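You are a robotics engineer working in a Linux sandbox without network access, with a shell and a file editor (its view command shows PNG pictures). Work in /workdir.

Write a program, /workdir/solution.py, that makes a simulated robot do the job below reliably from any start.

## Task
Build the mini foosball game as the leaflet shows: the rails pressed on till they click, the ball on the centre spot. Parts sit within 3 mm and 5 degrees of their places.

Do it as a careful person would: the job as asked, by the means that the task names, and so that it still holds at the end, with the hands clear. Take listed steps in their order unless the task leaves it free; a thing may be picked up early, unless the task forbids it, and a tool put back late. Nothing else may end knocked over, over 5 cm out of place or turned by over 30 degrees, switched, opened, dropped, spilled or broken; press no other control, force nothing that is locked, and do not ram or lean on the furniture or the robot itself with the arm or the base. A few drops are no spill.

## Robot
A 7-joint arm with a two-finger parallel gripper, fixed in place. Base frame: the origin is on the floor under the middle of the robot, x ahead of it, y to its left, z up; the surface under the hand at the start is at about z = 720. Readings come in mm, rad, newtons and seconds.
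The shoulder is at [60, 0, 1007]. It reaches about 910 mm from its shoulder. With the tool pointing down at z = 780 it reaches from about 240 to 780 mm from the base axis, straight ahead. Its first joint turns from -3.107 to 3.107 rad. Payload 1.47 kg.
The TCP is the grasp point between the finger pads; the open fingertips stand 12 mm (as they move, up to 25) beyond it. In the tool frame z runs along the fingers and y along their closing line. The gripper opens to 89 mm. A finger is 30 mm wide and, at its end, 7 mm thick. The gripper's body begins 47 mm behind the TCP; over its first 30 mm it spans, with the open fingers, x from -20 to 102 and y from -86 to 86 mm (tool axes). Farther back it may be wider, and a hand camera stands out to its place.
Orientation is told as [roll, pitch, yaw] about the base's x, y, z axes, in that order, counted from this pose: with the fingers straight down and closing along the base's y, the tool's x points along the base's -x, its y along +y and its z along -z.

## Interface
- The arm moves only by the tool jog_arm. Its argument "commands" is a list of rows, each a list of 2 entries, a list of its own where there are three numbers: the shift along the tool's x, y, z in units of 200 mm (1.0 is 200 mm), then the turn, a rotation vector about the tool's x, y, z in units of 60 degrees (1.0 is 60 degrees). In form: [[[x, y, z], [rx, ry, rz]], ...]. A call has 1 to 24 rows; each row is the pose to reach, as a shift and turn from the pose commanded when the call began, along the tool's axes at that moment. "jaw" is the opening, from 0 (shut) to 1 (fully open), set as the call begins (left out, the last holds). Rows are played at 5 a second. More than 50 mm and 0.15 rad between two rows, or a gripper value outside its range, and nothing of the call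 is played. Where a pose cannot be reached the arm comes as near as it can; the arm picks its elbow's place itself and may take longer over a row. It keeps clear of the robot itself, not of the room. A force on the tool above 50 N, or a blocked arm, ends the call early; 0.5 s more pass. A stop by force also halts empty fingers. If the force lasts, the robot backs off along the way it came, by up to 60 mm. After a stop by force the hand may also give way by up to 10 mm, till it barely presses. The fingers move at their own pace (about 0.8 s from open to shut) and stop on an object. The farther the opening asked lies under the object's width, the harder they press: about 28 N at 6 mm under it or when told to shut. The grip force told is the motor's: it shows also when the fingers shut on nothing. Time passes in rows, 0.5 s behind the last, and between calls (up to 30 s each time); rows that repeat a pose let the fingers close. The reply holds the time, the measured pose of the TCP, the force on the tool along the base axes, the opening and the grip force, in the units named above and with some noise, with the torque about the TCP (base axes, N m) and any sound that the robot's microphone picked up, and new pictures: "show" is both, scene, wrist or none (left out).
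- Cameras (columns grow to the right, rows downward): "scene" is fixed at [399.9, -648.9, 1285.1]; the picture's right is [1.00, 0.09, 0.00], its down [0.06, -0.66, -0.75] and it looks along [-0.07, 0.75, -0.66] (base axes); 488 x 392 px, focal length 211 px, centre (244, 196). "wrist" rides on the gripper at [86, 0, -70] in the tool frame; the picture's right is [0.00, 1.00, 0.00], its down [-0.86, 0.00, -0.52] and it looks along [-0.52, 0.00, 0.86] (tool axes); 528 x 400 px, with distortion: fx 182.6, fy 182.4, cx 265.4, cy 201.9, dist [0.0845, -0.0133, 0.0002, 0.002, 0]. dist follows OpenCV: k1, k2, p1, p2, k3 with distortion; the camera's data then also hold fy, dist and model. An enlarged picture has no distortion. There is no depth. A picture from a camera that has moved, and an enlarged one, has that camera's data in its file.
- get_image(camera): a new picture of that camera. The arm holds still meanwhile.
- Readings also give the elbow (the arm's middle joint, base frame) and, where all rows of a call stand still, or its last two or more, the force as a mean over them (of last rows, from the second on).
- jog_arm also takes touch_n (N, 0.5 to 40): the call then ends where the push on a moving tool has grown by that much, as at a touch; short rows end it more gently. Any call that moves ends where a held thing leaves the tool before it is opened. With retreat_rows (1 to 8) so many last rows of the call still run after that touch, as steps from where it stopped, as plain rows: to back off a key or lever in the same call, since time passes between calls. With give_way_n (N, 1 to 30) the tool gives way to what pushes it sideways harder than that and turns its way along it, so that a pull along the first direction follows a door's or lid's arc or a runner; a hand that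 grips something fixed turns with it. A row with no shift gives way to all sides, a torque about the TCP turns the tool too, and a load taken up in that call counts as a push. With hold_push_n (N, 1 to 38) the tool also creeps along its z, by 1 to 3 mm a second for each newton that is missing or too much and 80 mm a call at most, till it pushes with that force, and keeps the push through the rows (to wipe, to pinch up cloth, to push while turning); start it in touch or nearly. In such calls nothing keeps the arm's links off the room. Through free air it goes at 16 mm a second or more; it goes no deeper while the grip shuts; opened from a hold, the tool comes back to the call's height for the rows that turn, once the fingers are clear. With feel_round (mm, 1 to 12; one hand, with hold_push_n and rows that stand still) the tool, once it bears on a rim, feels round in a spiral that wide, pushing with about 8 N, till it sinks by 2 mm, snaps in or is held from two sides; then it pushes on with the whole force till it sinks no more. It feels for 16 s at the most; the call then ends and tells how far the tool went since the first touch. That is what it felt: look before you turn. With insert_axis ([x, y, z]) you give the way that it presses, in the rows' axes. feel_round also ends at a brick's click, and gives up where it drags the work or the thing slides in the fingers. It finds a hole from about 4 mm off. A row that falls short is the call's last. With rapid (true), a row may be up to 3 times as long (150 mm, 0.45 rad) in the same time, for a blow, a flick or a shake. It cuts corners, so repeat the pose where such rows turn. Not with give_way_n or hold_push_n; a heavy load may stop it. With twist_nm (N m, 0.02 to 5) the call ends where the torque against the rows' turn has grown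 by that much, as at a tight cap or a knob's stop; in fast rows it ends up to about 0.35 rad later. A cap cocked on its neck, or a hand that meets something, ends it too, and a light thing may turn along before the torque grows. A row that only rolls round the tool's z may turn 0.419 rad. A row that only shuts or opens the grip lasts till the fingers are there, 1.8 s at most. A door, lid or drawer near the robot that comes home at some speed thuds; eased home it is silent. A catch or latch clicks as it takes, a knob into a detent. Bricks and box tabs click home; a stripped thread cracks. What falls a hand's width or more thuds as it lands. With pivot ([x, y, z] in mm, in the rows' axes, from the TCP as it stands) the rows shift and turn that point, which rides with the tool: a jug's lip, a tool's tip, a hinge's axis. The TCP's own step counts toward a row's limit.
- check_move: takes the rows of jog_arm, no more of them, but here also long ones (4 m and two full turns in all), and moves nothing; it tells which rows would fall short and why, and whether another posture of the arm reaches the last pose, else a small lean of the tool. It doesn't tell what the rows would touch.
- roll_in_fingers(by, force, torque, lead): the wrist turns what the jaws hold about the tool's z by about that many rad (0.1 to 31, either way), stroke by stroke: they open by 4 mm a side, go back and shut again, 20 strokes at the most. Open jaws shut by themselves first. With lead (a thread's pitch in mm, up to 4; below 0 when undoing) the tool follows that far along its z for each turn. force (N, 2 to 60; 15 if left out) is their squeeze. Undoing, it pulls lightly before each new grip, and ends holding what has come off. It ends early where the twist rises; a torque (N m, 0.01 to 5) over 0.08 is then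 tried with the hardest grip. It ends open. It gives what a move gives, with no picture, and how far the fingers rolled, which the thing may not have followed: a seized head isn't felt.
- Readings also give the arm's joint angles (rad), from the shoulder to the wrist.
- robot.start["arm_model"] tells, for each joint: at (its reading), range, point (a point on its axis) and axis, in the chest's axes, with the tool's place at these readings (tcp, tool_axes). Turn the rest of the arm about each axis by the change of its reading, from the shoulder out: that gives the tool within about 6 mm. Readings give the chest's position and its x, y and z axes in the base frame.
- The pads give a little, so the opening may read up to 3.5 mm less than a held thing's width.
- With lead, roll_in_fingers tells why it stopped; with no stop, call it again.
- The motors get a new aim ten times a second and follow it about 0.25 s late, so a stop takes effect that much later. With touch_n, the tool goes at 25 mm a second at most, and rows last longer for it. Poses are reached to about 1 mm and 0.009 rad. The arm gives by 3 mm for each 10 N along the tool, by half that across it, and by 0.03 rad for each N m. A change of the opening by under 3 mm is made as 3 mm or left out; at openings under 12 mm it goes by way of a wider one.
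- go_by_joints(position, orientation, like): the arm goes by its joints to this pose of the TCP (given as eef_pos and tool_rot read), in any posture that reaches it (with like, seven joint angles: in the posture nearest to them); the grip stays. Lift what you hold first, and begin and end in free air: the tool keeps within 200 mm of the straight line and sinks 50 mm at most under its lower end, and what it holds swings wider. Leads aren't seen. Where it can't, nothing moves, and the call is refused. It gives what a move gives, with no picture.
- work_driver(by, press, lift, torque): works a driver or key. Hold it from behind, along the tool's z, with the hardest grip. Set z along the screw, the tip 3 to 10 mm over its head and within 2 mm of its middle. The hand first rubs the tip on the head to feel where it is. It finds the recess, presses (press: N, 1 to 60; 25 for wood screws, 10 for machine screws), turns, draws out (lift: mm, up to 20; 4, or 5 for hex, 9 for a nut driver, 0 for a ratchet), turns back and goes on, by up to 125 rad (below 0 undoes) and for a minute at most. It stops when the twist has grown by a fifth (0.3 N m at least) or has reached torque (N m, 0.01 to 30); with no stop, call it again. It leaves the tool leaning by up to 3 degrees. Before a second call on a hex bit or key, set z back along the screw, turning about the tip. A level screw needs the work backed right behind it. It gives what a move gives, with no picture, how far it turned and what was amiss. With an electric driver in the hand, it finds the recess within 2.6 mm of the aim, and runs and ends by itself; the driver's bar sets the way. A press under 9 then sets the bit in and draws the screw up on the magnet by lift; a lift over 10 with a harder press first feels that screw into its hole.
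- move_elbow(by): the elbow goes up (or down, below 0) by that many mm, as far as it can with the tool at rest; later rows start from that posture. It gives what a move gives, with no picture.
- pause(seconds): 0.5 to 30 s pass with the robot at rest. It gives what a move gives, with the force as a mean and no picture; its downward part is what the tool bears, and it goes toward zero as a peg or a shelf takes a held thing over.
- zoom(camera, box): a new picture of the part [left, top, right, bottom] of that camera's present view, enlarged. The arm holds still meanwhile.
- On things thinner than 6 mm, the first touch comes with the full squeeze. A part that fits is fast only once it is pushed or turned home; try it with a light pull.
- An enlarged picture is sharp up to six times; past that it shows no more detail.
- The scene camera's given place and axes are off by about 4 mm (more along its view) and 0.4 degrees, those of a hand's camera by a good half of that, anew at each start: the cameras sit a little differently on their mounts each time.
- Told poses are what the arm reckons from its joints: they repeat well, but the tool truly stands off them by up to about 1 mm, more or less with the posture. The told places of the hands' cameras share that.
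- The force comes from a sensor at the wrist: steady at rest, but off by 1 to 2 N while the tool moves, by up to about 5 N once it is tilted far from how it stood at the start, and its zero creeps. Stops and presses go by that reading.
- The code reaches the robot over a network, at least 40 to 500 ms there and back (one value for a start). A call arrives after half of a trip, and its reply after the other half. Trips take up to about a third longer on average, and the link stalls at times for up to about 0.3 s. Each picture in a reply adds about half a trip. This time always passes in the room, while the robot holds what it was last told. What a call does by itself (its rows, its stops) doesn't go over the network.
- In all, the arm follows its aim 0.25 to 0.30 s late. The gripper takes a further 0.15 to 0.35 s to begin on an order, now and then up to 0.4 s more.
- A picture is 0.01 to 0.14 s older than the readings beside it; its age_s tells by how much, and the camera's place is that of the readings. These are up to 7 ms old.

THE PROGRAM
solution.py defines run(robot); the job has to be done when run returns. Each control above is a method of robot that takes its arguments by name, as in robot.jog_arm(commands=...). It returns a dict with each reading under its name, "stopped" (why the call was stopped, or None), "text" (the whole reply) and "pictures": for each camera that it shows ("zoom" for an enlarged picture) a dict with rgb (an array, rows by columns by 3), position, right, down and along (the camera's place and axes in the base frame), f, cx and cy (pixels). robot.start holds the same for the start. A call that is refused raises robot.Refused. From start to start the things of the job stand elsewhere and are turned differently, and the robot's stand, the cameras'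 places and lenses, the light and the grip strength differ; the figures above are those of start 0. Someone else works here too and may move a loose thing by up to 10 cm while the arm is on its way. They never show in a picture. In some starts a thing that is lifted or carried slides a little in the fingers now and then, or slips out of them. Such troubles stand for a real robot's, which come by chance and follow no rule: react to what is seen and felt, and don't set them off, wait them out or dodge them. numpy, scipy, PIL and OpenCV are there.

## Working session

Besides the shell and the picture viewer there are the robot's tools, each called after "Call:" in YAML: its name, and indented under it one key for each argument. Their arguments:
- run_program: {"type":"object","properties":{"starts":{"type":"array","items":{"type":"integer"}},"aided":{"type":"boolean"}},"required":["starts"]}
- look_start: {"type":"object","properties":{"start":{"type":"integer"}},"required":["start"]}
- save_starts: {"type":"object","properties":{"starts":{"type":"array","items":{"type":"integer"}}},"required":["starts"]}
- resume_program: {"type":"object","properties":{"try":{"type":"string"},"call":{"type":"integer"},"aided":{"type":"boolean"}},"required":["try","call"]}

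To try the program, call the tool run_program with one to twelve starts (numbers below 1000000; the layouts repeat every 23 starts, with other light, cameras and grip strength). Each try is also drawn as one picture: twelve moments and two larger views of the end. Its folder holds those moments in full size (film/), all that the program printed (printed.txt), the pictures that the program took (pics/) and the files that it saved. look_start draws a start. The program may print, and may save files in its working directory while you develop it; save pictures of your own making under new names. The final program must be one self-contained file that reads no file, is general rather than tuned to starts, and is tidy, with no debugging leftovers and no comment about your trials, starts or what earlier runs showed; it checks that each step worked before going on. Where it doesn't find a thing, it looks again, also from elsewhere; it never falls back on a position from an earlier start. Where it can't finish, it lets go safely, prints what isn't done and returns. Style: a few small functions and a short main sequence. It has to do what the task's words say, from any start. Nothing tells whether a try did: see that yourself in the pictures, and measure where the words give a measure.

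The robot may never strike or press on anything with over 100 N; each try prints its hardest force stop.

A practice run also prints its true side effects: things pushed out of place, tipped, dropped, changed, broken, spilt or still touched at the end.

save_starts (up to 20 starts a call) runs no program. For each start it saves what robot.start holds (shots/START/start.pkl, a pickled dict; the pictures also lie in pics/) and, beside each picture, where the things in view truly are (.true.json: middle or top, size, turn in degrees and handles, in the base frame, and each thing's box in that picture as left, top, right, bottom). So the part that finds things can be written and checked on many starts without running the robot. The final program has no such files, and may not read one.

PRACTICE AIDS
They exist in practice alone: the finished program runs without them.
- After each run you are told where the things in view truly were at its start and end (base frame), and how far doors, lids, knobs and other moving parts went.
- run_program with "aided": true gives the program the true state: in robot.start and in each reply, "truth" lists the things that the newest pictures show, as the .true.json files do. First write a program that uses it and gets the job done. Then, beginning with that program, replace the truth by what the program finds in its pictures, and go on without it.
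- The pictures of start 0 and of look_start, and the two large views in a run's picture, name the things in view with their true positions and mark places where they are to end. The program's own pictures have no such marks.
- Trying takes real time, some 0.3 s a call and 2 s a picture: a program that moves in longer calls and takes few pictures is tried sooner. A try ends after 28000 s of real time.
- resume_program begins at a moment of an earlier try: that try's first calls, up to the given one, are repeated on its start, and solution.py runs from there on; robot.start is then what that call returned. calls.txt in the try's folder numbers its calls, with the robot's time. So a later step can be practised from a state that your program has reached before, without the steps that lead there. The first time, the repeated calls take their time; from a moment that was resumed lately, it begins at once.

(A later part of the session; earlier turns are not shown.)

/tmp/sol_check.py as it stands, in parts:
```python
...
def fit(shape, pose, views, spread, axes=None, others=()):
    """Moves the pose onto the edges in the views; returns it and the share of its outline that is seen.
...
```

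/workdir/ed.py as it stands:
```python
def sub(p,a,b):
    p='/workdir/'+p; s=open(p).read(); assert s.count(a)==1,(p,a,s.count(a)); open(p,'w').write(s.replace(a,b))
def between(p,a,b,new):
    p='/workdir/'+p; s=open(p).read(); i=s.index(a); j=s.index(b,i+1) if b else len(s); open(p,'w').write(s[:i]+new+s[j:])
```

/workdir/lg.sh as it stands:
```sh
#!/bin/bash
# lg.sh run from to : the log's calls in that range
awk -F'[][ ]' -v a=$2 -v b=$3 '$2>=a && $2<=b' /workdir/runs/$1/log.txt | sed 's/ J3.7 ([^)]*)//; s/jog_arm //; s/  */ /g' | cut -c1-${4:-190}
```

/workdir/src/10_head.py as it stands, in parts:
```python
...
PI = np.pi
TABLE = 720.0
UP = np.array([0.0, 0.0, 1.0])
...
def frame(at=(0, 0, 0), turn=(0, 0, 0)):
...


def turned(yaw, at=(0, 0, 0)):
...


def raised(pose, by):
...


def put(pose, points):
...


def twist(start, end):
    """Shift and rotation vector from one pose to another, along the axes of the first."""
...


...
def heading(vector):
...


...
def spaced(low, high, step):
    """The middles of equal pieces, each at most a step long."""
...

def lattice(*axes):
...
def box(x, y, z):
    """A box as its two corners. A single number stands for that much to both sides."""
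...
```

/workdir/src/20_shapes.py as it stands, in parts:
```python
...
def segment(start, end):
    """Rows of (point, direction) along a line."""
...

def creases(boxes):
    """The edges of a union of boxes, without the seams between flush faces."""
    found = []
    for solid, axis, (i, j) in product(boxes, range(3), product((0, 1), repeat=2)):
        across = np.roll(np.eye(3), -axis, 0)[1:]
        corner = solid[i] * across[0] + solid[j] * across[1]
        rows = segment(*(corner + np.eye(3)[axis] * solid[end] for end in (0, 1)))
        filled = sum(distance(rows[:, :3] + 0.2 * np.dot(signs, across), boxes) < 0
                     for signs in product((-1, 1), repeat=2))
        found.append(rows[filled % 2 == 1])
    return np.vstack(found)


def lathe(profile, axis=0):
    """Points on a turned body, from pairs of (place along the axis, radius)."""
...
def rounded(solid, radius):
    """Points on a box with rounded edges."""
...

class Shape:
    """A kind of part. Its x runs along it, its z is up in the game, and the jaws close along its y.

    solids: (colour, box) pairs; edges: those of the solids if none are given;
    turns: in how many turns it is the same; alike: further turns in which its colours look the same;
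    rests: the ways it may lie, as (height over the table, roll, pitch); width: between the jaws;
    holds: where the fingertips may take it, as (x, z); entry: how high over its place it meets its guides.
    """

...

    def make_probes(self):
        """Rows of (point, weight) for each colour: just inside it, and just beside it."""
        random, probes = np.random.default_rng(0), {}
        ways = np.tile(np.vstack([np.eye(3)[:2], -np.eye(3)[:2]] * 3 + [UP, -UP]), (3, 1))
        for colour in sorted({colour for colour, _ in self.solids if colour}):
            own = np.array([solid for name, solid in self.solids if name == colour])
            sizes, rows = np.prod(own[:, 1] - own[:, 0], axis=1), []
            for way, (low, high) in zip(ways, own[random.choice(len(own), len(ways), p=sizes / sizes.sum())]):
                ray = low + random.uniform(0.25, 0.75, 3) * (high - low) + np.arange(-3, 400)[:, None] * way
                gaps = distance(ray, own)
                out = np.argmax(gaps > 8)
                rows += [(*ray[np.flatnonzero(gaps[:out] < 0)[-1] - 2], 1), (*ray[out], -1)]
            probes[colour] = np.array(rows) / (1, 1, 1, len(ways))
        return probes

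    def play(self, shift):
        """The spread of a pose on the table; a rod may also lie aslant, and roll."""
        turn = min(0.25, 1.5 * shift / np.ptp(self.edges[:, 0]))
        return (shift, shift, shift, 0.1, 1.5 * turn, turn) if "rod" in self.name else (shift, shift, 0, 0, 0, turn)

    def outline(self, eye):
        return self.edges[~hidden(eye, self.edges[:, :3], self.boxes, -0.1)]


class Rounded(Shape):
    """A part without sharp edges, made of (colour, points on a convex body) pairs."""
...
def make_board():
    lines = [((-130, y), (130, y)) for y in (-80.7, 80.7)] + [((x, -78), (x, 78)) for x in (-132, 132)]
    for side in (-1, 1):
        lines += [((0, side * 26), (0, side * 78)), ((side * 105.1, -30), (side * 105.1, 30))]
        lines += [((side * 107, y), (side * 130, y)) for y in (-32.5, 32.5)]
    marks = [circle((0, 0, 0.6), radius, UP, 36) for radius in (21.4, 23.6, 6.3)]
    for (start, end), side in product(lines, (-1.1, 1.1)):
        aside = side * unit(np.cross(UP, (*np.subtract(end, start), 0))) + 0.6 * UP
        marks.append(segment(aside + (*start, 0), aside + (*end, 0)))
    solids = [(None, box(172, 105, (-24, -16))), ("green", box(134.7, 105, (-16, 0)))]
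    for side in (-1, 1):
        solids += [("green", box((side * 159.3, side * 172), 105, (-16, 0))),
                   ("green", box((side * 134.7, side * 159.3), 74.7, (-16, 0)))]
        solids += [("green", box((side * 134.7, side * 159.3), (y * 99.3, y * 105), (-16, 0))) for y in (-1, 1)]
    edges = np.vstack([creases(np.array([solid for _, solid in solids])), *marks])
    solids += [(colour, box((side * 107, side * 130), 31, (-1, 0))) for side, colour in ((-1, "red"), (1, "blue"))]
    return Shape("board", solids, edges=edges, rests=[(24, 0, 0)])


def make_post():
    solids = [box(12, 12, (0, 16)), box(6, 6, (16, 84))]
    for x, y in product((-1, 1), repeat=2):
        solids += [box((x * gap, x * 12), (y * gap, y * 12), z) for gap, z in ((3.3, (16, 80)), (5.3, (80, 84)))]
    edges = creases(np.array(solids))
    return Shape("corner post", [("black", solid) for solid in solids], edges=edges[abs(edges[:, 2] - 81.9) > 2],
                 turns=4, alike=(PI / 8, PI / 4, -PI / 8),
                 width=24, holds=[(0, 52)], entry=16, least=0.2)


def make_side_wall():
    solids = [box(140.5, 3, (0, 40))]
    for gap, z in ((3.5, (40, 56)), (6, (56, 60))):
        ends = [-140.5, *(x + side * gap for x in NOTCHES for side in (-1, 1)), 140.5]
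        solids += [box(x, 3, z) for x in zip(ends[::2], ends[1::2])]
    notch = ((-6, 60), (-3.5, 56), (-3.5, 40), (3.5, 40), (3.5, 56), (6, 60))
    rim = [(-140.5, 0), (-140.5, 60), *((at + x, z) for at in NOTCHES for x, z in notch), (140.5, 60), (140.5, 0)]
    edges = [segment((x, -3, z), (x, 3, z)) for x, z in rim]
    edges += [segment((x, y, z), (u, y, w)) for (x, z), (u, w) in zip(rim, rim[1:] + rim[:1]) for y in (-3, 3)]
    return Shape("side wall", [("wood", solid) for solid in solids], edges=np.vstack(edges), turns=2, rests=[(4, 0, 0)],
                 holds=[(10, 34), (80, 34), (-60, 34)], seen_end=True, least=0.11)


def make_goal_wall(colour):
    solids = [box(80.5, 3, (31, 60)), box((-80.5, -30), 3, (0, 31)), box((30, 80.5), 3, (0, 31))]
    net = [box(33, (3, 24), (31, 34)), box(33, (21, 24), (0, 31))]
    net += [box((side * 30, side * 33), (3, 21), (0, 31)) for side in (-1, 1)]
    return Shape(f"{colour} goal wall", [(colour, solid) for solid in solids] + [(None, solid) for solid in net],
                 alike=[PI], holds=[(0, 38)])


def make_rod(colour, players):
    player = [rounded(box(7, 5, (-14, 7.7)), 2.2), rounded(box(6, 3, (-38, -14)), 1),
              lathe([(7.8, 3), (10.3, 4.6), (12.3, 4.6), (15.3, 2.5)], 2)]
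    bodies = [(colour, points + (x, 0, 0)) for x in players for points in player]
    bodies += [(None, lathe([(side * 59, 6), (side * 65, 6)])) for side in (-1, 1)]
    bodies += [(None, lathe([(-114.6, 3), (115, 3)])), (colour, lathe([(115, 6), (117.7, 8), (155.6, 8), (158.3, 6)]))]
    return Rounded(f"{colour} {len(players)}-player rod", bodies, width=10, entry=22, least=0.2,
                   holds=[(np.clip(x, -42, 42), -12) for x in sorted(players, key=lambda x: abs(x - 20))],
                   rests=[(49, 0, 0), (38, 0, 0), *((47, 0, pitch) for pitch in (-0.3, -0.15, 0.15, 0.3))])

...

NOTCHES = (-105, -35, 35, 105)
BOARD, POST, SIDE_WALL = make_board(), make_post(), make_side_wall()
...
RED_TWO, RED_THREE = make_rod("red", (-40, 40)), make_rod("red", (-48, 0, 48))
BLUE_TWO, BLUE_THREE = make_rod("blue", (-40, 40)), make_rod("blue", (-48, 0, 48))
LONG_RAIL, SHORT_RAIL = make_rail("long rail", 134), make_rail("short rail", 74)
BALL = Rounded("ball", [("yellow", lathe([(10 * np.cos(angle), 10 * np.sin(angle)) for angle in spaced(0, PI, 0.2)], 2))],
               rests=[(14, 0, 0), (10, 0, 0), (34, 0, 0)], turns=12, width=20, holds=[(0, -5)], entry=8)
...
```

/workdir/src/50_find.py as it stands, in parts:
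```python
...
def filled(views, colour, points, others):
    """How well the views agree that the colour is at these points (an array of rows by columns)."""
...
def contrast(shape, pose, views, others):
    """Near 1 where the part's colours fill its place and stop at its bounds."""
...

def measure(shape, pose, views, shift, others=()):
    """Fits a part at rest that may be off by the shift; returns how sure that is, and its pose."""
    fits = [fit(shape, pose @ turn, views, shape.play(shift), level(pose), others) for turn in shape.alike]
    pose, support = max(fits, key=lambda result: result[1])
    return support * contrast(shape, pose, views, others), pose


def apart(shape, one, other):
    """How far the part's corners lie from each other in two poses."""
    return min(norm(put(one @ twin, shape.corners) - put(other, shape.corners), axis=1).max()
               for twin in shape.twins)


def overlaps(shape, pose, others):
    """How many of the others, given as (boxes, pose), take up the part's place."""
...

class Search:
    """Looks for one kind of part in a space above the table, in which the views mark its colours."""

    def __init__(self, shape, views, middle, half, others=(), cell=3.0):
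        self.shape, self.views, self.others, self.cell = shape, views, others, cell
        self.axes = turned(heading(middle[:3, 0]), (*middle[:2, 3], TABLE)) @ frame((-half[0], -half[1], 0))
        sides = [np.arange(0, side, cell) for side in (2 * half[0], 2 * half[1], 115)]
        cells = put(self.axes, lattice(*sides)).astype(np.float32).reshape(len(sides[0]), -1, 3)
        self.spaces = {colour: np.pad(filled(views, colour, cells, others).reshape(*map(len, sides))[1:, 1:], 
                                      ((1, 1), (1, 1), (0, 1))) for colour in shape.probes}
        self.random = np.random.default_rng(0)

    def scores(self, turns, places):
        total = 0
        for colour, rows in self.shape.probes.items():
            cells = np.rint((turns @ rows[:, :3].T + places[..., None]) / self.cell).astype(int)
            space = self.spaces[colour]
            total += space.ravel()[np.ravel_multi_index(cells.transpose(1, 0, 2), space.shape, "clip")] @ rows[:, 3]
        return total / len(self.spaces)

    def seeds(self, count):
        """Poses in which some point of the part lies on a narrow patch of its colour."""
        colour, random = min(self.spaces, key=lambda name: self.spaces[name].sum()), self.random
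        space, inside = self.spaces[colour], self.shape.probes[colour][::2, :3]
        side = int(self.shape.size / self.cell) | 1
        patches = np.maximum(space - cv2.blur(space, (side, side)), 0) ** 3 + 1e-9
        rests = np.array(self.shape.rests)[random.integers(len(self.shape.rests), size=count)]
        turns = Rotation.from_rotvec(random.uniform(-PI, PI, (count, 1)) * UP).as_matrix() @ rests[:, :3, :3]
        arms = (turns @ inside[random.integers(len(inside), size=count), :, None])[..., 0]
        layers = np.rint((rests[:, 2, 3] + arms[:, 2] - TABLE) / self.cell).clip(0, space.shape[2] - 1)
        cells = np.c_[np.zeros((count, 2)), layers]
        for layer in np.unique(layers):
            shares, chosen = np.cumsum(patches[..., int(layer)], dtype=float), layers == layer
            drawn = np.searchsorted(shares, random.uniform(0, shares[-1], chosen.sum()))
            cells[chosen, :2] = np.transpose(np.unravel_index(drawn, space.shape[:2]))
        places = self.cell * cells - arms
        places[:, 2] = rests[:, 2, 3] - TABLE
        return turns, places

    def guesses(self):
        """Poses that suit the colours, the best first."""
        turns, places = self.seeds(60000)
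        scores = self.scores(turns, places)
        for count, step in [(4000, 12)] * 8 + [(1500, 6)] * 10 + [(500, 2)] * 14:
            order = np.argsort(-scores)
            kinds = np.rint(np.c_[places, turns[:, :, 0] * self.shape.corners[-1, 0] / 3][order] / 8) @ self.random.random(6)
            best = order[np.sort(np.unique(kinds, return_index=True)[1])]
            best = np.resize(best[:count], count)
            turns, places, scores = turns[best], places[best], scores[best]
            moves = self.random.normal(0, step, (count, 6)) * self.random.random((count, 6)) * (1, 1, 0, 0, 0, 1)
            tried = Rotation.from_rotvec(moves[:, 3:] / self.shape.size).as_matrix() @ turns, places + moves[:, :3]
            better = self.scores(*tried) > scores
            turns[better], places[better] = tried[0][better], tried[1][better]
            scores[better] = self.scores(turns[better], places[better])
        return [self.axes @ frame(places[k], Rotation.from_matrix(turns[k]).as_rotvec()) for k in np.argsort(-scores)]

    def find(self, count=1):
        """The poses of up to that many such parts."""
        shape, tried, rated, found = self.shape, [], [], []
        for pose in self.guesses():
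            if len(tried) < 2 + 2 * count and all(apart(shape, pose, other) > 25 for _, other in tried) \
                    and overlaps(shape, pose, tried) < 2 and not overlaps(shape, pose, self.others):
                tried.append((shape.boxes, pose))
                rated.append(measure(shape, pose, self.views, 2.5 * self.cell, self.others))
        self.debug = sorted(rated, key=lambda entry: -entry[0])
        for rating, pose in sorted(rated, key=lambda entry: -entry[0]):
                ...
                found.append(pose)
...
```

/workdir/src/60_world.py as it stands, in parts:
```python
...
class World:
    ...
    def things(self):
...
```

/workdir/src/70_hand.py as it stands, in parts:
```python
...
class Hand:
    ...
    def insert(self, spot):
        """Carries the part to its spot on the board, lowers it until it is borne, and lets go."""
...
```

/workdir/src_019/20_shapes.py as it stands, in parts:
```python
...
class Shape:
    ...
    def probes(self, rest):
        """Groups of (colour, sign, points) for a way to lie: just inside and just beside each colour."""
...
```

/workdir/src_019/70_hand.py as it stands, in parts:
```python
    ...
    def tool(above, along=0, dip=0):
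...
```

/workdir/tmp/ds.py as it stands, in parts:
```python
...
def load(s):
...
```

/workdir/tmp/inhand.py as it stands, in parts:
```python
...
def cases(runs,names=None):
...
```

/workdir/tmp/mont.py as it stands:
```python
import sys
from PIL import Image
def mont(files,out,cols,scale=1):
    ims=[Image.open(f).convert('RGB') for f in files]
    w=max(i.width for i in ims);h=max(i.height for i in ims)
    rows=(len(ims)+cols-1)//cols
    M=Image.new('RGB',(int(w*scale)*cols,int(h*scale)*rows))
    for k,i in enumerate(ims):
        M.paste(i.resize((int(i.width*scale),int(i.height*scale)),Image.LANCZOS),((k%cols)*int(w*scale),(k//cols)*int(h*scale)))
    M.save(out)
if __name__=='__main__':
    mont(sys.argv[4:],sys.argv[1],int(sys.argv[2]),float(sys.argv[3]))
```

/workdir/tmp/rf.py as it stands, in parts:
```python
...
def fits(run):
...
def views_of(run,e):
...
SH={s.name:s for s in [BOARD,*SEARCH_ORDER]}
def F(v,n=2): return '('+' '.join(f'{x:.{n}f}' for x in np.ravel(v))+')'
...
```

View /workdir/runs/023_start24/film.png

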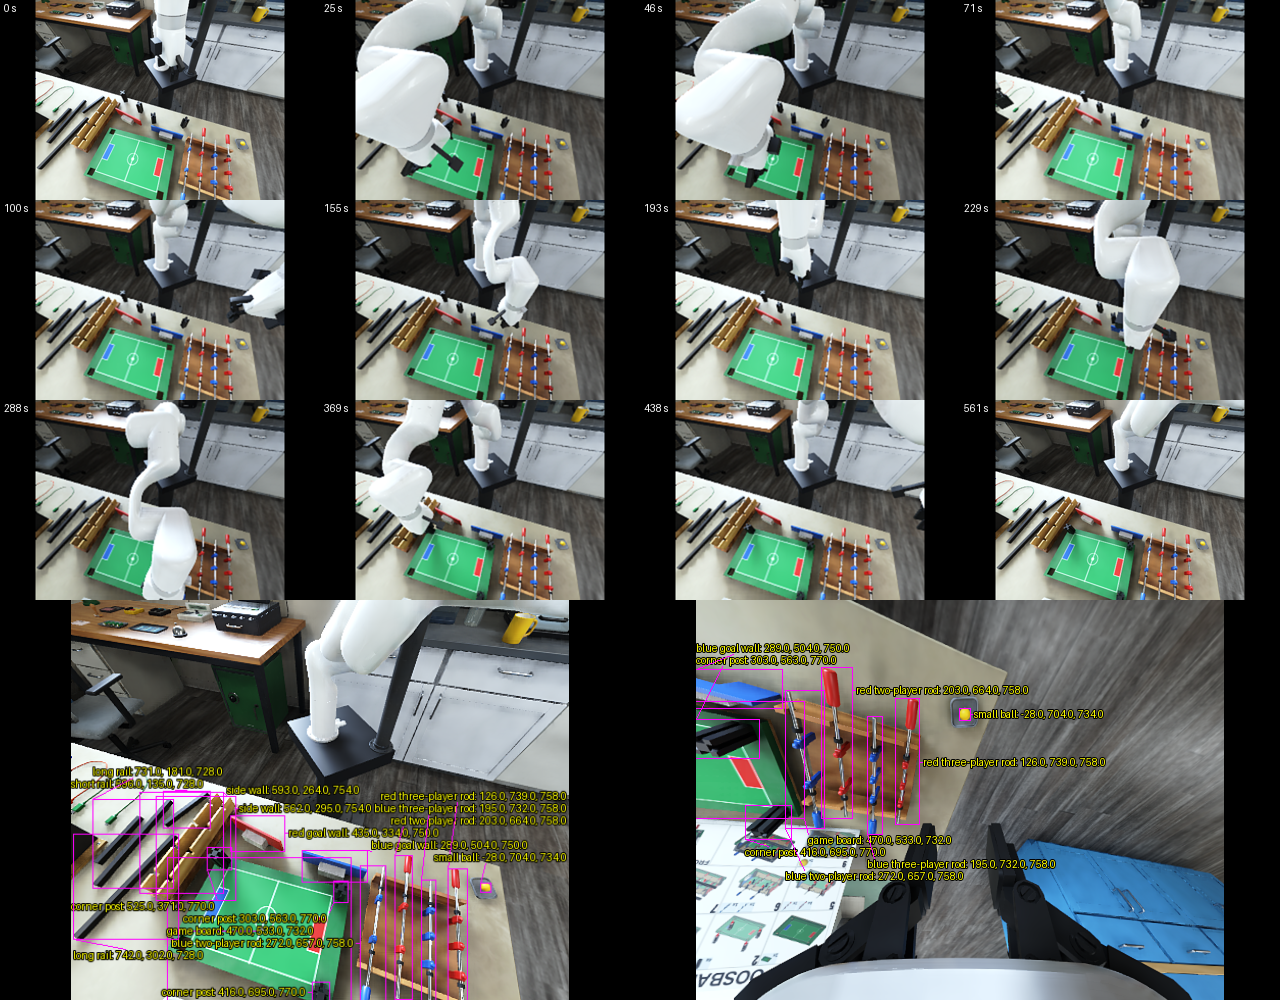

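```bash
cd /workdir
cd tmp && cat > t21.py <<'EOF'
from inhand import *
for run in sys.argv[1:]:
    run=os.path.basename(run); E=fits(run); row=[]; k=0
    for c in cases([run]):
        best=max((e for e in E if e['n']==c['n'] and e['shape']==c['shape']),key=lambda e:e['got'][1])
        A=c['tool']@frame((0,0,15)); t=twist(A,best['got'][0]@inv(c['tool']@c['nominal'])@A)
        k+=c['first']
        if c['first']: lt=0*t
        if norm((t-lt)[:3])>2.5 or abs(t-lt)[4]>0.03: row.append(f"#{k}{c['shape'].split()[-1][:4]}[{c['n']}]{'' if c['first'] else '+'} {t[0]:.0f},{t[2]:.0f},{np.degrees(t[4]):.0f}")
        lt=t
    print(run,' | '.join(row))
EOF
python3 t21.py ../runs/023_*; cd ..; grep -h INSPECT runs/023_*/log.txt | sed -E 's/.*INSPECT //; s/[()]/ /g' | awk '{n=NF; if($NF=="SEATED") next; k=$(n-7); for(i=0;i<6;i++){v=$(n-6+i); if(v<0)v=-v; if(v>m[k,i])m[k,i]=v}; if(!(k in s)||$n<s[k])s[k]=$n} END{for(k in s) print k,m[k,0],m[k,1],m[k,2],m[k,3],m[k,4],m[k,5],"support",s[k]}'; ./lg.sh 023_start44 418 462 120 | grep 'fit long'
```

```text
023_start24 #2post[117]+ -1,2,0
023_start25 #1post[64] -0,6,-0
023_start27 #13rail[421] 0,3,0 | #14rail[463] -0,4,0
023_start29 
023_start31 #13rail[427] 1,4,-0
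023_start32 #13rail[428] 0,5,0 | #14rail[470] -0,3,0 | #15rail[515] 0,3,-0
023_start35 #15rail[499] 0,4,0
023_start43 #13rail[464] -0,4,0
023_start44 #13rail[446] -2,4,-0 | #13rail[449]+ -3,15,-0 | #14rail[482] -1,3,0
rod 0.80 0.97 1.07 0.95 0.26 0.36 support 0.71
ball 0.29 0.12 0.3 0.12  0.01 support 0.85
rail 1.10 1.25 1.92 3.56 0.35 0.39 support 0.7
wall 0.8 0.65 0.84 0.50 0.23 0.3 support 0.69
post 0.49 0.37 0.85 0.28 0.13 0.31 support 0.65
[435 774] fit long rail 1 (-0.61 -0.03 0.00)(0.00 0.00 -0.02) 0.78
[437 779] fit long rail 1 (0.17 -0.56 0.00)(0.00 0.00 -0.05) 0.79
[446 796] fit long rail 3 (-2.03 0.01 0.96)(-0.00 -0.04 0.00) 0.62
[446 796] fit long rail 3 (-0.81 0.15 0.73)(-0.00 -0.01 0.00) 0.69
[449 796] fit long rail 3 (0.01 0.01 0.09)(-0.00 -0.01 0.00) 0.69
[449 796] fit long rail 3 (5.96 -0.18 -6.28)(-0.00 -0.00 0.01) 0.69
[454 799] fit long rail 3 (-0.00 -0.02 0.10)(0.00 -0.01 -0.00) 0.66
[454 799] fit long rail 3 (5.95 -0.20 -6.45)(-0.00 -0.01 0.01) 0.69
[457 799] fit long rail 3 (0.03 -0.02 -0.45)(-0.00 -0.03 0.01) 0.7
[457 799] fit long rail 3 (1.42 -0.01 -3.90)(-0.00 -0.01 0.01) 0.71
```

```bash
cd /workdir/runs/023_start44 && python3 ../../tmp/mont.py /tmp/a.png 3 1 v0413.jpg v0415.jpg v0437.jpg && python3 ../../tmp/mont.py /tmp/m.png 1 0.85 /tmp/a.png v0446.jpg v0457.jpg
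```

```text
(no output)
```

View /tmp/m.png

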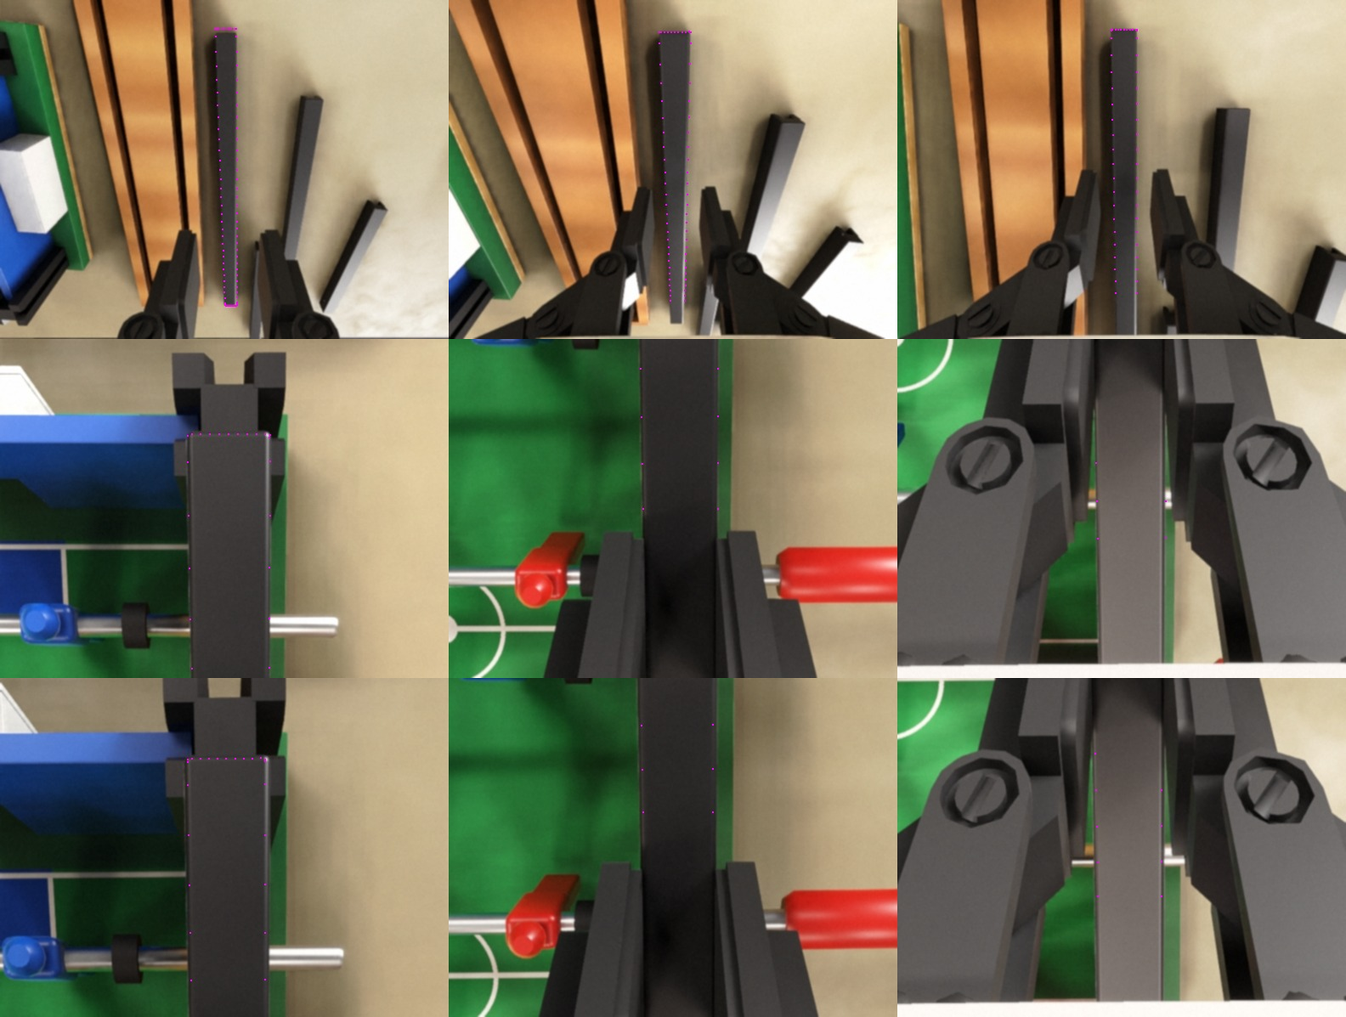

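```bash
cd /workdir/tmp && cat > t23.py <<'EOF'
from inhand import *
def prism(rim,half,axis,ends=None):
    loops=[np.insert(np.array(rim,float),axis,s*half,1) for s in (-1,1)]
    return [segment(a,b) for a,b in zip(*loops)]+[segment(a,b) for l in loops for a,b in zip(l,np.roll(l,1,0))]
def rail(name,half,r,two,w=7):
    rim=[(3.3,8.3),(3.3,0),(w-r,0),(w,r),(w,16-r),(w-r,16)]; rim+=[(-y,z) for y,z in rim[::-1]]
    E=prism(rim,half-(r if two else r/2),0)
    if two: E+=[segment((s*half,-w+r,16-r),(s*half,w-r,16-r)) for s in(-1,1)]
    h=half-r
    solids=[box(h,w-r,(8.3,16)),box(h,(3.3,w),(r,16-r)),box(h,(-w,-3.3),(r,16-r))]
    return Shape(name,[("black",b) for b in solids],edges=np.vstack(E))
def meas(shape,tool,before,views,turn=.005):
    fits=[fit(shape,raised(tool@before,-sunk),views,(slide,.5,slide,.001,turn,.001),tool@frame((0,0,15))) for sunk,slide in ((0,2),(4,5),(11,5),(18,5))]
    p,s=max((fits[0][0],fits[0][1]+.02),*fits,key=lambda r:r[1]); return inv(tool)@p,s
runs=['019_start28','019_start30','022_start26']+[f'023_start{s}' for s in (27,29,31,32,35,43,44)]
C=[c for c in cases(runs,['rail']) if c['first']]
for c in C: c['vs']=views_of(c['run'],c['e'])
for var in eval(sys.argv[1]):
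    M={n:rail(n,h,*var) if var else SH[n] for n,h in (('long rail',134),('short rail',74))}
    R={n:[] for n in M}
    for c in C:
        s=M[c['shape']]; A=frame((0,0,15)); row=[]
        for dz in (0,8):
            b=inv(c['tool'])@raised(c['tool']@c['nominal'],dz)
            for _ in range(2): b,sup=meas(s,c['tool'],b,c['vs'])
            t=twist(A,b@inv(c['nominal'])@A); row+=[t[0],t[2],sup]
        R[c['shape']].append(row)
    for n,r in R.items():
        r=np.array(r); print(var,n,'x',F([r[:,0].mean(),r[:,0].std()]),'z',F([r[:,1].mean(),r[:,1].std(),r[:,1].min(),r[:,1].max()],1),'slid z',F([r[:,4].mean(),r[:,4].std(),r[:,4].min(),r[:,4].max()],1),F(r[:,2].mean()),flush=True)
EOF
python3 t23.py "[(),(1.0,0),(1.0,1)]" > /tmp/a.txt & python3 t23.py "[(0.7,1),(1.3,1),(1.3,0)]" > /tmp/b.txt; wait; cat /tmp/a.txt /tmp/b.txt
```

```text
() long rail x (-0.33 0.64) z (1.9 1.6 -0.4 5.0) slid z (2.2 1.6 -0.4 5.1) (0.84)
() short rail x (-0.35 0.46) z (0.9 0.8 -0.2 3.2) slid z (0.9 0.8 -0.2 3.2) (0.84)
(1.0, 0) long rail x (0.06 0.61) z (-1.1 1.1 -3.6 1.0) slid z (-2.9 2.5 -7.2 1.1) (0.69)
(1.0, 0) short rail x (0.26 0.37) z (0.1 0.8 -0.9 2.6) slid z (0.1 0.8 -0.9 2.6) (0.77)
(1.0, 1) long rail x (0.14 0.56) z (-1.4 1.1 -3.7 1.0) slid z (-3.0 2.7 -7.2 1.6) (0.69)
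(1.0, 1) short rail x (0.66 0.43) z (-0.3 0.8 -1.4 2.3) slid z (-0.5 1.3 -5.2 2.2) (0.74)
(0.7, 1) long rail x (0.17 0.55) z (-0.3 0.8 -1.7 1.0) slid z (-0.2 0.8 -2.1 1.2) (0.74)
(0.7, 1) short rail x (0.24 0.40) z (0.3 0.9 -1.4 2.3) slid z (0.4 1.0 -1.4 2.3) (0.73)
(1.3, 1) long rail x (0.59 0.54) z (-1.5 1.1 -3.3 0.6) slid z (-7.0 2.3 -10.6 -1.0) (0.59)
(1.3, 1) short rail x (1.10 0.42) z (-1.0 0.8 -2.7 1.4) slid z (-1.2 1.2 -5.3 1.4) (0.61)
(1.3, 0) long rail x (0.24 0.58) z (-1.9 1.2 -4.7 0.3) slid z (-7.6 2.0 -10.4 -1.0) (0.61)
(1.3, 0) short rail x (0.47 0.35) z (-0.5 1.0 -2.7 2.1) slid z (-1.6 2.8 -8.8 2.1) (0.63)
```

```bash
cd /workdir
python3 - <<'EOF'
import json,glob,numpy as np,collections
R=collections.defaultdict(list)
for d in sorted(glob.glob('shots/*'),key=lambda s:int(s.split('/')[1])):
    T={}
    for f in glob.glob(d+'/**/*.true.json',recursive=True):
        x=json.load(open(f)); x=x if isinstance(x,list) else x.get('things',x)
        for t in x: T[(t['name'],tuple(t['centre']))]=t
    b=[t for t in T.values() if t['name']=='game board']
    if not b: continue
    b=b[0]; a=np.radians(b['yaw']); c=np.array(b['centre'][:2]); X=np.array([np.cos(a),np.sin(a)]); Y=np.array([-X[1],X[0]])
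    if Y@(c-(60,0))<0: X,Y=-X,-Y
    R['R'].append((np.linalg.norm(c-(60,0)),Y@(c-(60,0))))
    for t in T.values(): R[t['name']].append(((t['centre'][:2]-c)@X,(t['centre'][:2]-c)@Y))
    R['nearest post'].append((0,min([(t['centre'][:2]-c)@Y for t in T.values() if 'post' in t['name']] or [0])))
for k,v in R.items(): v=np.array(v); print(k,len(v),np.percentile(v,[0,50,100],axis=0).T.round().tolist())
EOF
```

```text
R 23 [[452.0, 533.0, 694.0], [441.0, 514.0, 679.0]]
game board 23 [[0.0, 0.0, 0.0], [0.0, 0.0, 0.0]]
corner post 92 [[-437.0, -12.0, 287.0], [-296.0, -223.0, -2.0]]
side wall 46 [[206.0, 247.0, 288.0], [-122.0, -41.0, 29.0]]
red goal wall 23 [[75.0, 97.0, 122.0], [-207.0, -161.0, -141.0]]
blue goal wall 23 [[-154.0, -100.0, -49.0], [-214.0, -155.0, -141.0]]
red two-player rod 23 [[-506.0, -300.0, -264.0], [-131.0, -45.0, 36.0]]
blue three-player rod 23 [[-381.0, -349.0, -320.0], [-89.0, 4.0, 70.0]]
red three-player rod 23 [[-461.0, -406.0, -372.0], [-175.0, -35.0, 122.0]]
blue two-player rod 23 [[-280.0, -241.0, -211.0], [-88.0, -6.0, 119.0]]
small ball 19 [[-488.0, -430.0, -343.0], [-264.0, -211.0, -104.0]]
long rail 27 [[299.0, 321.0, 404.0], [-164.0, -68.0, 47.0]]
short rail 23 [[356.0, 422.0, 519.0], [-259.0, -141.0, -25.0]]
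nearest post 23 [[0.0, 0.0, 0.0], [-296.0, -239.0, -219.0]]
```

```bash
cd /workdir && cp -r src src_023 && cat > /tmp/e2.py <<'EOF'
import sys; sys.path.insert(0,'/workdir')
from ed import *
S='src/20_shapes.py'
sub(S,'''def creases(boxes):''','''def prism(rim, axis, half):
    """The edges of a flat outline drawn out along an axis."""
    loops = [np.insert(np.array(rim, float), axis, end, 1) for end in (-half, half)]
    sides = [ends for loop in loops for ends in zip(loop, np.roll(loop, 1, 0))]
    return np.vstack([segment(*ends) for ends in (*zip(*loops), *sides)])


def creases(boxes):''')
between(S,'class Shape:','    def make_probes','''Hold = namedtuple("Hold", "tip width turn", defaults=[(0, 0, 0)])
Hold.__doc__ = "Where the fingertips take a part and its width there. In the turned axes y closes and z leads out."
SIDES = [(PI / 2, 0, 0), (-PI / 2, 0, 0)]


class Shape:
    """A kind of part. Its x runs along it and its z is up in the game.

    solids: (colour, box) pairs; edges: those of the solids if none are given;
    turns: in how many turns about z it is the same; alike: turns about its middle that look much the same;
    rests: the ways it is laid out, as (height over the table, pitch); least: the rating from which it counts as found;
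    holds: for building it in; spares: further holds for when it has fallen; flips: the ways round for the hand;
    entry: how high over its place it meets its guides; tight: whether it goes between two posts.
    """

    def __init__(self, name, solids, edges=None, turns=1, alike=(), middle=0, rests=((0, 0),), least=0.15,
                 holds=(), spares=(), flips=(0, PI), entry=68, tight=False):
        self.name, self.least, self.entry, self.tight = name, least, entry, tight
        self.holds, self.spares, self.flips, self.middle = holds, spares, flips, frame(middle * UP)
        self.rests = [frame((0, 0, TABLE + height), (0, pitch, 0)) for height, pitch in rests]
        self.alike = [self.middle @ frame(-middle * UP @ frame(turn=turn)[:3, :3].T, turn) for turn in (0 * UP, *alike)]
        self.twins = [turned(2 * PI * k / turns) for k in range(turns)]
        self.solids, self.boxes = solids, np.array([solid for _, solid in solids])
        self.edges = creases(self.boxes) if edges is None else edges
        self.size = norm(self.edges[:, :3], axis=1).max()
        self.corners = lattice(*np.c_[self.edges[:, :3].min(0), self.edges[:, :3].max(0)])
        self.filling = np.vstack([lattice(*(spaced(*side, 9) for side in solid.T)) for solid in self.boxes])
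        self.probes = self.make_probes()

''')
sub(S,'''self.middle @ frame(-middle * UP @ frame(turn=turn)[:3, :3].T, turn) for turn in (0 * UP, *alike)]''','''frame(middle * UP, turn) @ frame(-middle * UP) for turn in ((0, 0, 0), *alike)]''')
between(S,'    def play(','    def outline','''    def play(self, shift):
        """How far the part may be off in all six ways, if its middle is off by the shift."""
        extent = np.ptp(self.corners, axis=0)
        return np.r_[[shift] * 3, np.minimum(0.25, 1.5 * shift / np.maximum(np.roll(extent, 1), np.roll(extent, 2)))]

''')
between(S,'def make_post','NOTCHES = ','''def make_post():
    solids = [box(12, 12, (0, 16)), box(6, 6, (16, 84))]
    for x, y in product((-1, 1), repeat=2):
        solids += [box((x * gap, x * 12), (y * gap, y * 12), z) for gap, z in ((3.3, (16, 80)), (5.3, (80, 84)))]
    edges = creases(np.array(solids))
    yaws = (PI / 8, PI / 4, -PI / 8)
    return Shape("corner post", [("black", solid) for solid in solids], edges[abs(edges[:, 2] - 81.9) > 2], turns=4,
                 alike=[*np.outer(yaws, UP), *(turned(yaw / 2)[:3, 0] * PI for yaw in (0, *yaws))], middle=42,
                 least=0.18, holds=[Hold((0, 0, 52), 24)], spares=[Hold((-10, 0, 56), 24, (0, PI / 2, 0))], entry=16)


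def flat_holds(places, half, middle, width):
    """Holds across the height of a part that lies on either side; half is how far it reaches under its middle."""
    return [Hold((x, (half - 1.5) * np.sign(turn[0]), middle), width, turn) for x in places for turn in SIDES]


def make_side_wall():
    solids = [box(140.5, 3, (0, 40))]
    for gap, z in ((3.5, (40, 56)), (6, (56, 60))):
        ends = [-140.5, *(x + side * gap for x in NOTCHES for side in (-1, 1)), 140.5]
        solids += [box(x, 3, z) for x in zip(ends[::2], ends[1::2])]
    notch = ((-6, 60), (-3.5, 56), (-3.5, 40), (3.5, 40), (3.5, 56), (6, 60))
    rim = [(-140.5, 0), (-140.5, 60), *((at + x, z) for at in NOTCHES for x, z in notch), (140.5, 60), (140.5, 0)]
    return Shape("side wall", [("wood", solid) for solid in solids], prism(rim, 1, 3), turns=2, alike=[(PI, 0, 0)],
                 middle=30, rests=[(4, 0)], least=0.11, holds=[Hold((x, 0, 34), 6) for x in (10, 80, -60)],
                 spares=flat_holds((0, 55), 3, 30, 60), flips=[PI], tight=True)


def make_goal_wall(colour):
    solids = [box(80.5, 3, (31, 60)), box((-80.5, -30), 3, (0, 31)), box((30, 80.5), 3, (0, 31))]
    net = [box(33, (3, 24), (31, 34)), box(33, (21, 24), (0, 31))]
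    net += [box((side * 30, side * 33), (3, 21), (0, 31)) for side in (-1, 1)]
    return Shape(f"{colour} goal wall", [(colour, solid) for solid in solids] + [(None, solid) for solid in net],
                 alike=PI * np.eye(3), middle=30, holds=[Hold((0, 0, 38), 6)],
                 spares=flat_holds((-52, 52), 3, 30, 60), tight=True)


def make_rod(colour, players):
    player = [rounded(box(7, 5, (-14, 7.7)), 2.2), rounded(box(6, 3, (-38, -14)), 1),
              lathe([(7.8, 3), (10.3, 4.6), (12.3, 4.6), (15.3, 2.5)], 2)]
    bodies = [(colour, points + (x, 0, 0)) for x in players for points in player]
    bodies += [(None, lathe([(side * 59, 6), (side * 65, 6)])) for side in (-1, 1)]
    bodies += [(None, lathe([(-114.6, 3), (115, 3)])), (colour, lathe([(115, 6), (117.7, 8), (155.6, 8), (158.3, 6)]))]
    places = np.clip(sorted(players, key=lambda x: abs(x - 20)), -42, 42)
    return Rounded(f"{colour} {len(players)}-player rod", bodies, alike=[(roll, 0, 0) for roll in (-0.5, 0.5)],
                   rests=[(49, 0), (38, 0), *((47, pitch) for pitch in (-0.3, -0.15, 0.15, 0.3))], least=0.2,
                   holds=[Hold((x, 0, -12), 10) for x in places], spares=flat_holds(places, 5, -11.3, 53.3), entry=22)


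def make_rail(name, half):
    rim = [(3.3, 8.3), (3.3, 0), (6.3, 0), (7, 0.7), (7, 15.3), (6.3, 16)]
    solids = [box(half - 0.7, y, z) for y, z in ((6.3, (8.3, 16)), ((3.3, 7), (0.7, 15.3)), ((-7, -3.3), (0.7, 15.3)))]
    spares = [*flat_holds((35,), 7.5, 8, 16), Hold((35, 0, 13.5), 14, (PI, 0, 0)), Hold((35, 0, 2.5), 14)]
    return Shape(name, [("black", solid) for solid in solids],
                 prism(rim + [(-y, z) for y, z in rim[::-1]], 0, half - 0.35), turns=2,
                 alike=[(k * PI / 4, 0, 0) for k in range(1, 8)], middle=8, least=0.21,
                 holds=[Hold((half - 86, 0, 2.5), 14)], spares=spares, flips=[PI], entry=16, tight=True)


''')
between(S,'BALL = Rounded','STEPS = ','''SPHERE = lathe([(10 * np.cos(angle), 10 * np.sin(angle)) for angle in spaced(0, PI, 0.2)], 2)
BALL = Rounded("ball", [("yellow", SPHERE)], turns=12, rests=[(14, 0), (10, 0), (34, 0)], holds=[Hold((0, 0, -5), 20)],
               entry=8)
RODS, RAILS = (RED_THREE, BLUE_THREE, RED_TWO, BLUE_TWO), (LONG_RAIL, SHORT_RAIL)

''')
sub(S,'edges=edges, rests=[(24, 0, 0)])','edges, rests=[(24, 0)])')

F='src/50_find.py'
between(F,'def measure(','def apart','''def measure(shape, pose, views, shift, others=(), fallen=False):
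    """Fits a part that may be off by the shift; returns how sure that is, and its pose.

    Unless it has fallen, it stays as upright as it is, and only a rod may rise, tilt or roll.
    """
    play = shape.play(shift) * (1 if fallen or shape in RODS else np.array([1, 1, 0, 0, 0, 1]))
    fits = [fit(shape, pose @ turn, views, play, pose @ shape.middle, others)
            for turn in shape.alike if fallen or turn[2, 2] > 0.99]
    pose, support = max(fits, key=lambda result: result[1])
    return support * contrast(shape, pose, views, others), pose


''')
between(F,'class Search:',None,'''class Search:
    """Looks for one kind of part in a space above the table, in which the views mark its colours."""

    def __init__(self, shape, views, middle, half, others=(), cell=3.0):
        self.shape, self.views, self.others, self.cell = shape, views, others, cell
        self.axes = turned(heading(middle[:3, 0]), (*middle[:2, 3], TABLE)) @ frame((-half[0], -half[1], 0))
        sides = [np.arange(0, side, cell) for side in (2 * half[0], 2 * half[1], 130)]
        cells = put(self.axes, lattice(*sides)).astype(np.float32).reshape(len(sides[0]), -1, 3)
        self.spaces = {colour: np.pad(filled(views, colour, cells, others).reshape(*map(len, sides)), 1)
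                       for colour in shape.probes}
        self.random = np.random.default_rng(0)

    def scores(self, turns, places):
        total = 0
        for colour, rows in self.shape.probes.items():
            cells = np.rint((turns @ rows[:, :3].T + places[..., None]) / self.cell).astype(int) + 1
            space = self.spaces[colour]
            total += space.ravel()[np.ravel_multi_index(cells.transpose(1, 0, 2), space.shape, "clip")] @ rows[:, 3]
        return total / len(self.spaces) + 0.03 * np.minimum(self.lowest(turns) + places[:, 2] + 6, 0)

    def lowest(self, turns):
        return (turns[:, 2] @ self.shape.corners.T).min(1)

    def rests(self, count, fallen):
        """Turns and heights: as such parts are laid out, or on any side, aslant and on top of other things."""
        random = self.random
        if not fallen:
            rests = np.array(self.shape.rests)[random.integers(len(self.shape.rests), size=count)]
            return rests[:, :3, :3], rests[:, 2, 3] - TABLE
        sides = Rotation.from_rotvec(random.choice([hold.turn for hold in (*self.shape.holds[:1], *self.shape.spares)],
                                                   count))
        tilts = Rotation.from_rotvec(random.normal(0, 0.6, (count, 3)) * random.random((count, 1)) ** 2)
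        turns = (tilts * sides.inv()).as_matrix()
        return turns, 90 * random.random(count) ** 2 - self.lowest(turns)

    def seeds(self, count, fallen):
        """Poses in which some point of the part lies on a narrow patch of its colour."""
        colour, random = min(self.spaces, key=lambda name: self.spaces[name].sum()), self.random
        space, inside = self.spaces[colour][1:, 1:, 1:], self.shape.probes[colour][::2, :3]
        side = int(self.shape.size / self.cell) | 1
        patches = np.maximum(space - cv2.blur(space, (side, side)), 0) ** 3 + 1e-9
        turns, heights = self.rests(count, fallen)
        turns = Rotation.from_rotvec(random.uniform(-PI, PI, (count, 1)) * UP).as_matrix() @ turns
        arms = (turns @ inside[random.integers(len(inside), size=count), :, None])[..., 0]
        layers = np.rint((heights + arms[:, 2]) / self.cell).clip(0, space.shape[2] - 1)
        cells = np.zeros((count, 2))
        for layer in np.unique(layers):
            shares, chosen = np.cumsum(patches[..., int(layer)], dtype=float), layers == layer
            drawn = np.searchsorted(shares, random.uniform(0, shares[-1], chosen.sum()))
            cells[chosen] = np.transpose(np.unravel_index(drawn, space.shape[:2]))
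        return turns, np.c_[self.cell * cells - arms[:, :2], heights]

    def guesses(self, fallen=False):
        """Poses that suit the colours, the best first."""
        turns, places = self.seeds(60000 * (1 + 2 * fallen), fallen)
        scores, free = self.scores(turns, places), np.array([1, 1, fallen, fallen, fallen, 1])
        for count, step in [(4000, 12)] * (8 + 16 * fallen) + [(1500, 6)] * (10 + 20 * fallen) + [(500, 2)] * 14:
            order = np.argsort(-scores)
            marks = np.c_[places, turns[:, :, 0] * self.shape.corners[-1, 0] / 3, 8 * turns[:, :, 2]]
            kinds = np.rint(marks[order] / 8) @ self.random.random(9)
            best = np.resize(order[np.sort(np.unique(kinds, return_index=True)[1])][:count], count)
            turns, places, scores = turns[best], places[best], scores[best]
            moves = self.random.normal(0, step, (count, 6)) * self.random.random((count, 6)) * free
            tried = Rotation.from_rotvec(moves[:, 3:] / self.shape.size).as_matrix() @ turns, places + moves[:, :3]
            better = self.scores(*tried) > scores
            turns[better], places[better] = tried[0][better], tried[1][better]
            scores[better] = self.scores(turns[better], places[better])
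        return [self.axes @ frame(places[k], Rotation.from_matrix(turns[k]).as_rotvec()) for k in np.argsort(-scores)]

    def rated(self, count, fallen=False):
        """That many unlike guesses, fitted to the edges, as (rating, pose) with the best first."""
        shape, tried = self.shape, []
        for pose in self.guesses(fallen):
            if len(tried) < count and all(apart(shape, pose, other) > 25 for _, other in tried) \\
                    and overlaps(shape, pose, tried) < 2 + fallen and not overlaps(shape, pose, self.others):
                tried.append((shape.boxes, pose))
        rated = [measure(shape, pose, self.views, 2.5 * self.cell, self.others, fallen) for _, pose in tried]
        return sorted(rated, key=lambda entry: -entry[0])

    def find(self, count=1):
        """The poses of up to that many such parts that lie as they are laid out."""
        found = []
        for rating, pose in self.rated(2 + 2 * count):
            if rating > self.shape.least and not overlaps(self.shape, pose, found):
                found.append((self.shape.boxes, pose))
        return [pose for _, pose in found[:count]]


''')
EOF
python3 /tmp/e2.py && cd tmp && cat t3.py | head -40 && time python3 t3.py 2>&1 | tail -30
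```

```text
import os,sys,time; sys.path.insert(0,'/workdir/tmp')
from ds import *
cal=pickle.load(open('/workdir/tmp/cal.pkl','rb'))
ims=[]
for s in [int(a) for a in sys.argv[1:]] or STARTS:
    d,cam,views,T=load(s); X,B=cal[s]
    for v in views: v.pose=v.pose@X
    t0=time.time()
    near=-np.sign(B[:3,1]@(B[:3,3]-cam.arm.shoulder))
    taken=[(BOARD.boxes,B)]; items=[]
    print('==',s,end=' ')
    L=[(sh,sum(k is sh for k,_ in STEPS)) for sh in SEARCH_ORDER[:int(os.environ.get("N",99))]]
    for sh,n in L:
        A=Search(sh,views[5:15],B@frame((0,near*70,0)),(720,330),list(taken),4.0)
        F=A.find(n,.12); taken+=[(sh.boxes,p) for p in F]; items+=[(sh,p) for p in F]
        ok=[r for r,p,*_ in A.debug if any(p is f for f in F)]
        other=[r for r,p,*_ in A.debug if not overlaps(sh,p,[(sh.boxes,f) for f in F])]
        print(f"{sh.name[:5]} {min(ok+[9]):.2f}/{max(other+[0]):.2f}",end='; ')
    for sh,n in L:
        F=[p for a,p in items if a is sh]
        tr=[t for t in T if t['name'] in NAMES and NAMES[t['name']] is sh]
        miss=[t for t in tr if not any(apart(sh,p,tpose(t))<8 or (sh is BALL and norm(p[:3,3]-t['centre'])<5) for p in F)]
        if miss or len(F)<n: print('MISS',sh.name,len(F),[t['tilt'] for t in miss],np.degrees(np.arcsin([p[2,0] for p in F])).round(),end='; ')
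    print('t',round(time.time()-t0),flush=True)
    ims+=[draw(views[i],items) for i in (6,8,12)]
sheet(ims,'o',3)
== 1 Traceback (most recent call last):
  File "/workdir/tmp/t3.py", line 15, in <module>
    F=A.find(n,.12); taken+=[(sh.boxes,p) for p in F]; items+=[(sh,p) for p in F]
TypeError: Search.find() takes from 1 to 2 positional arguments but 3 were given
real	0m2.784s
user	0m2.194s
sys	0m0.476s
```

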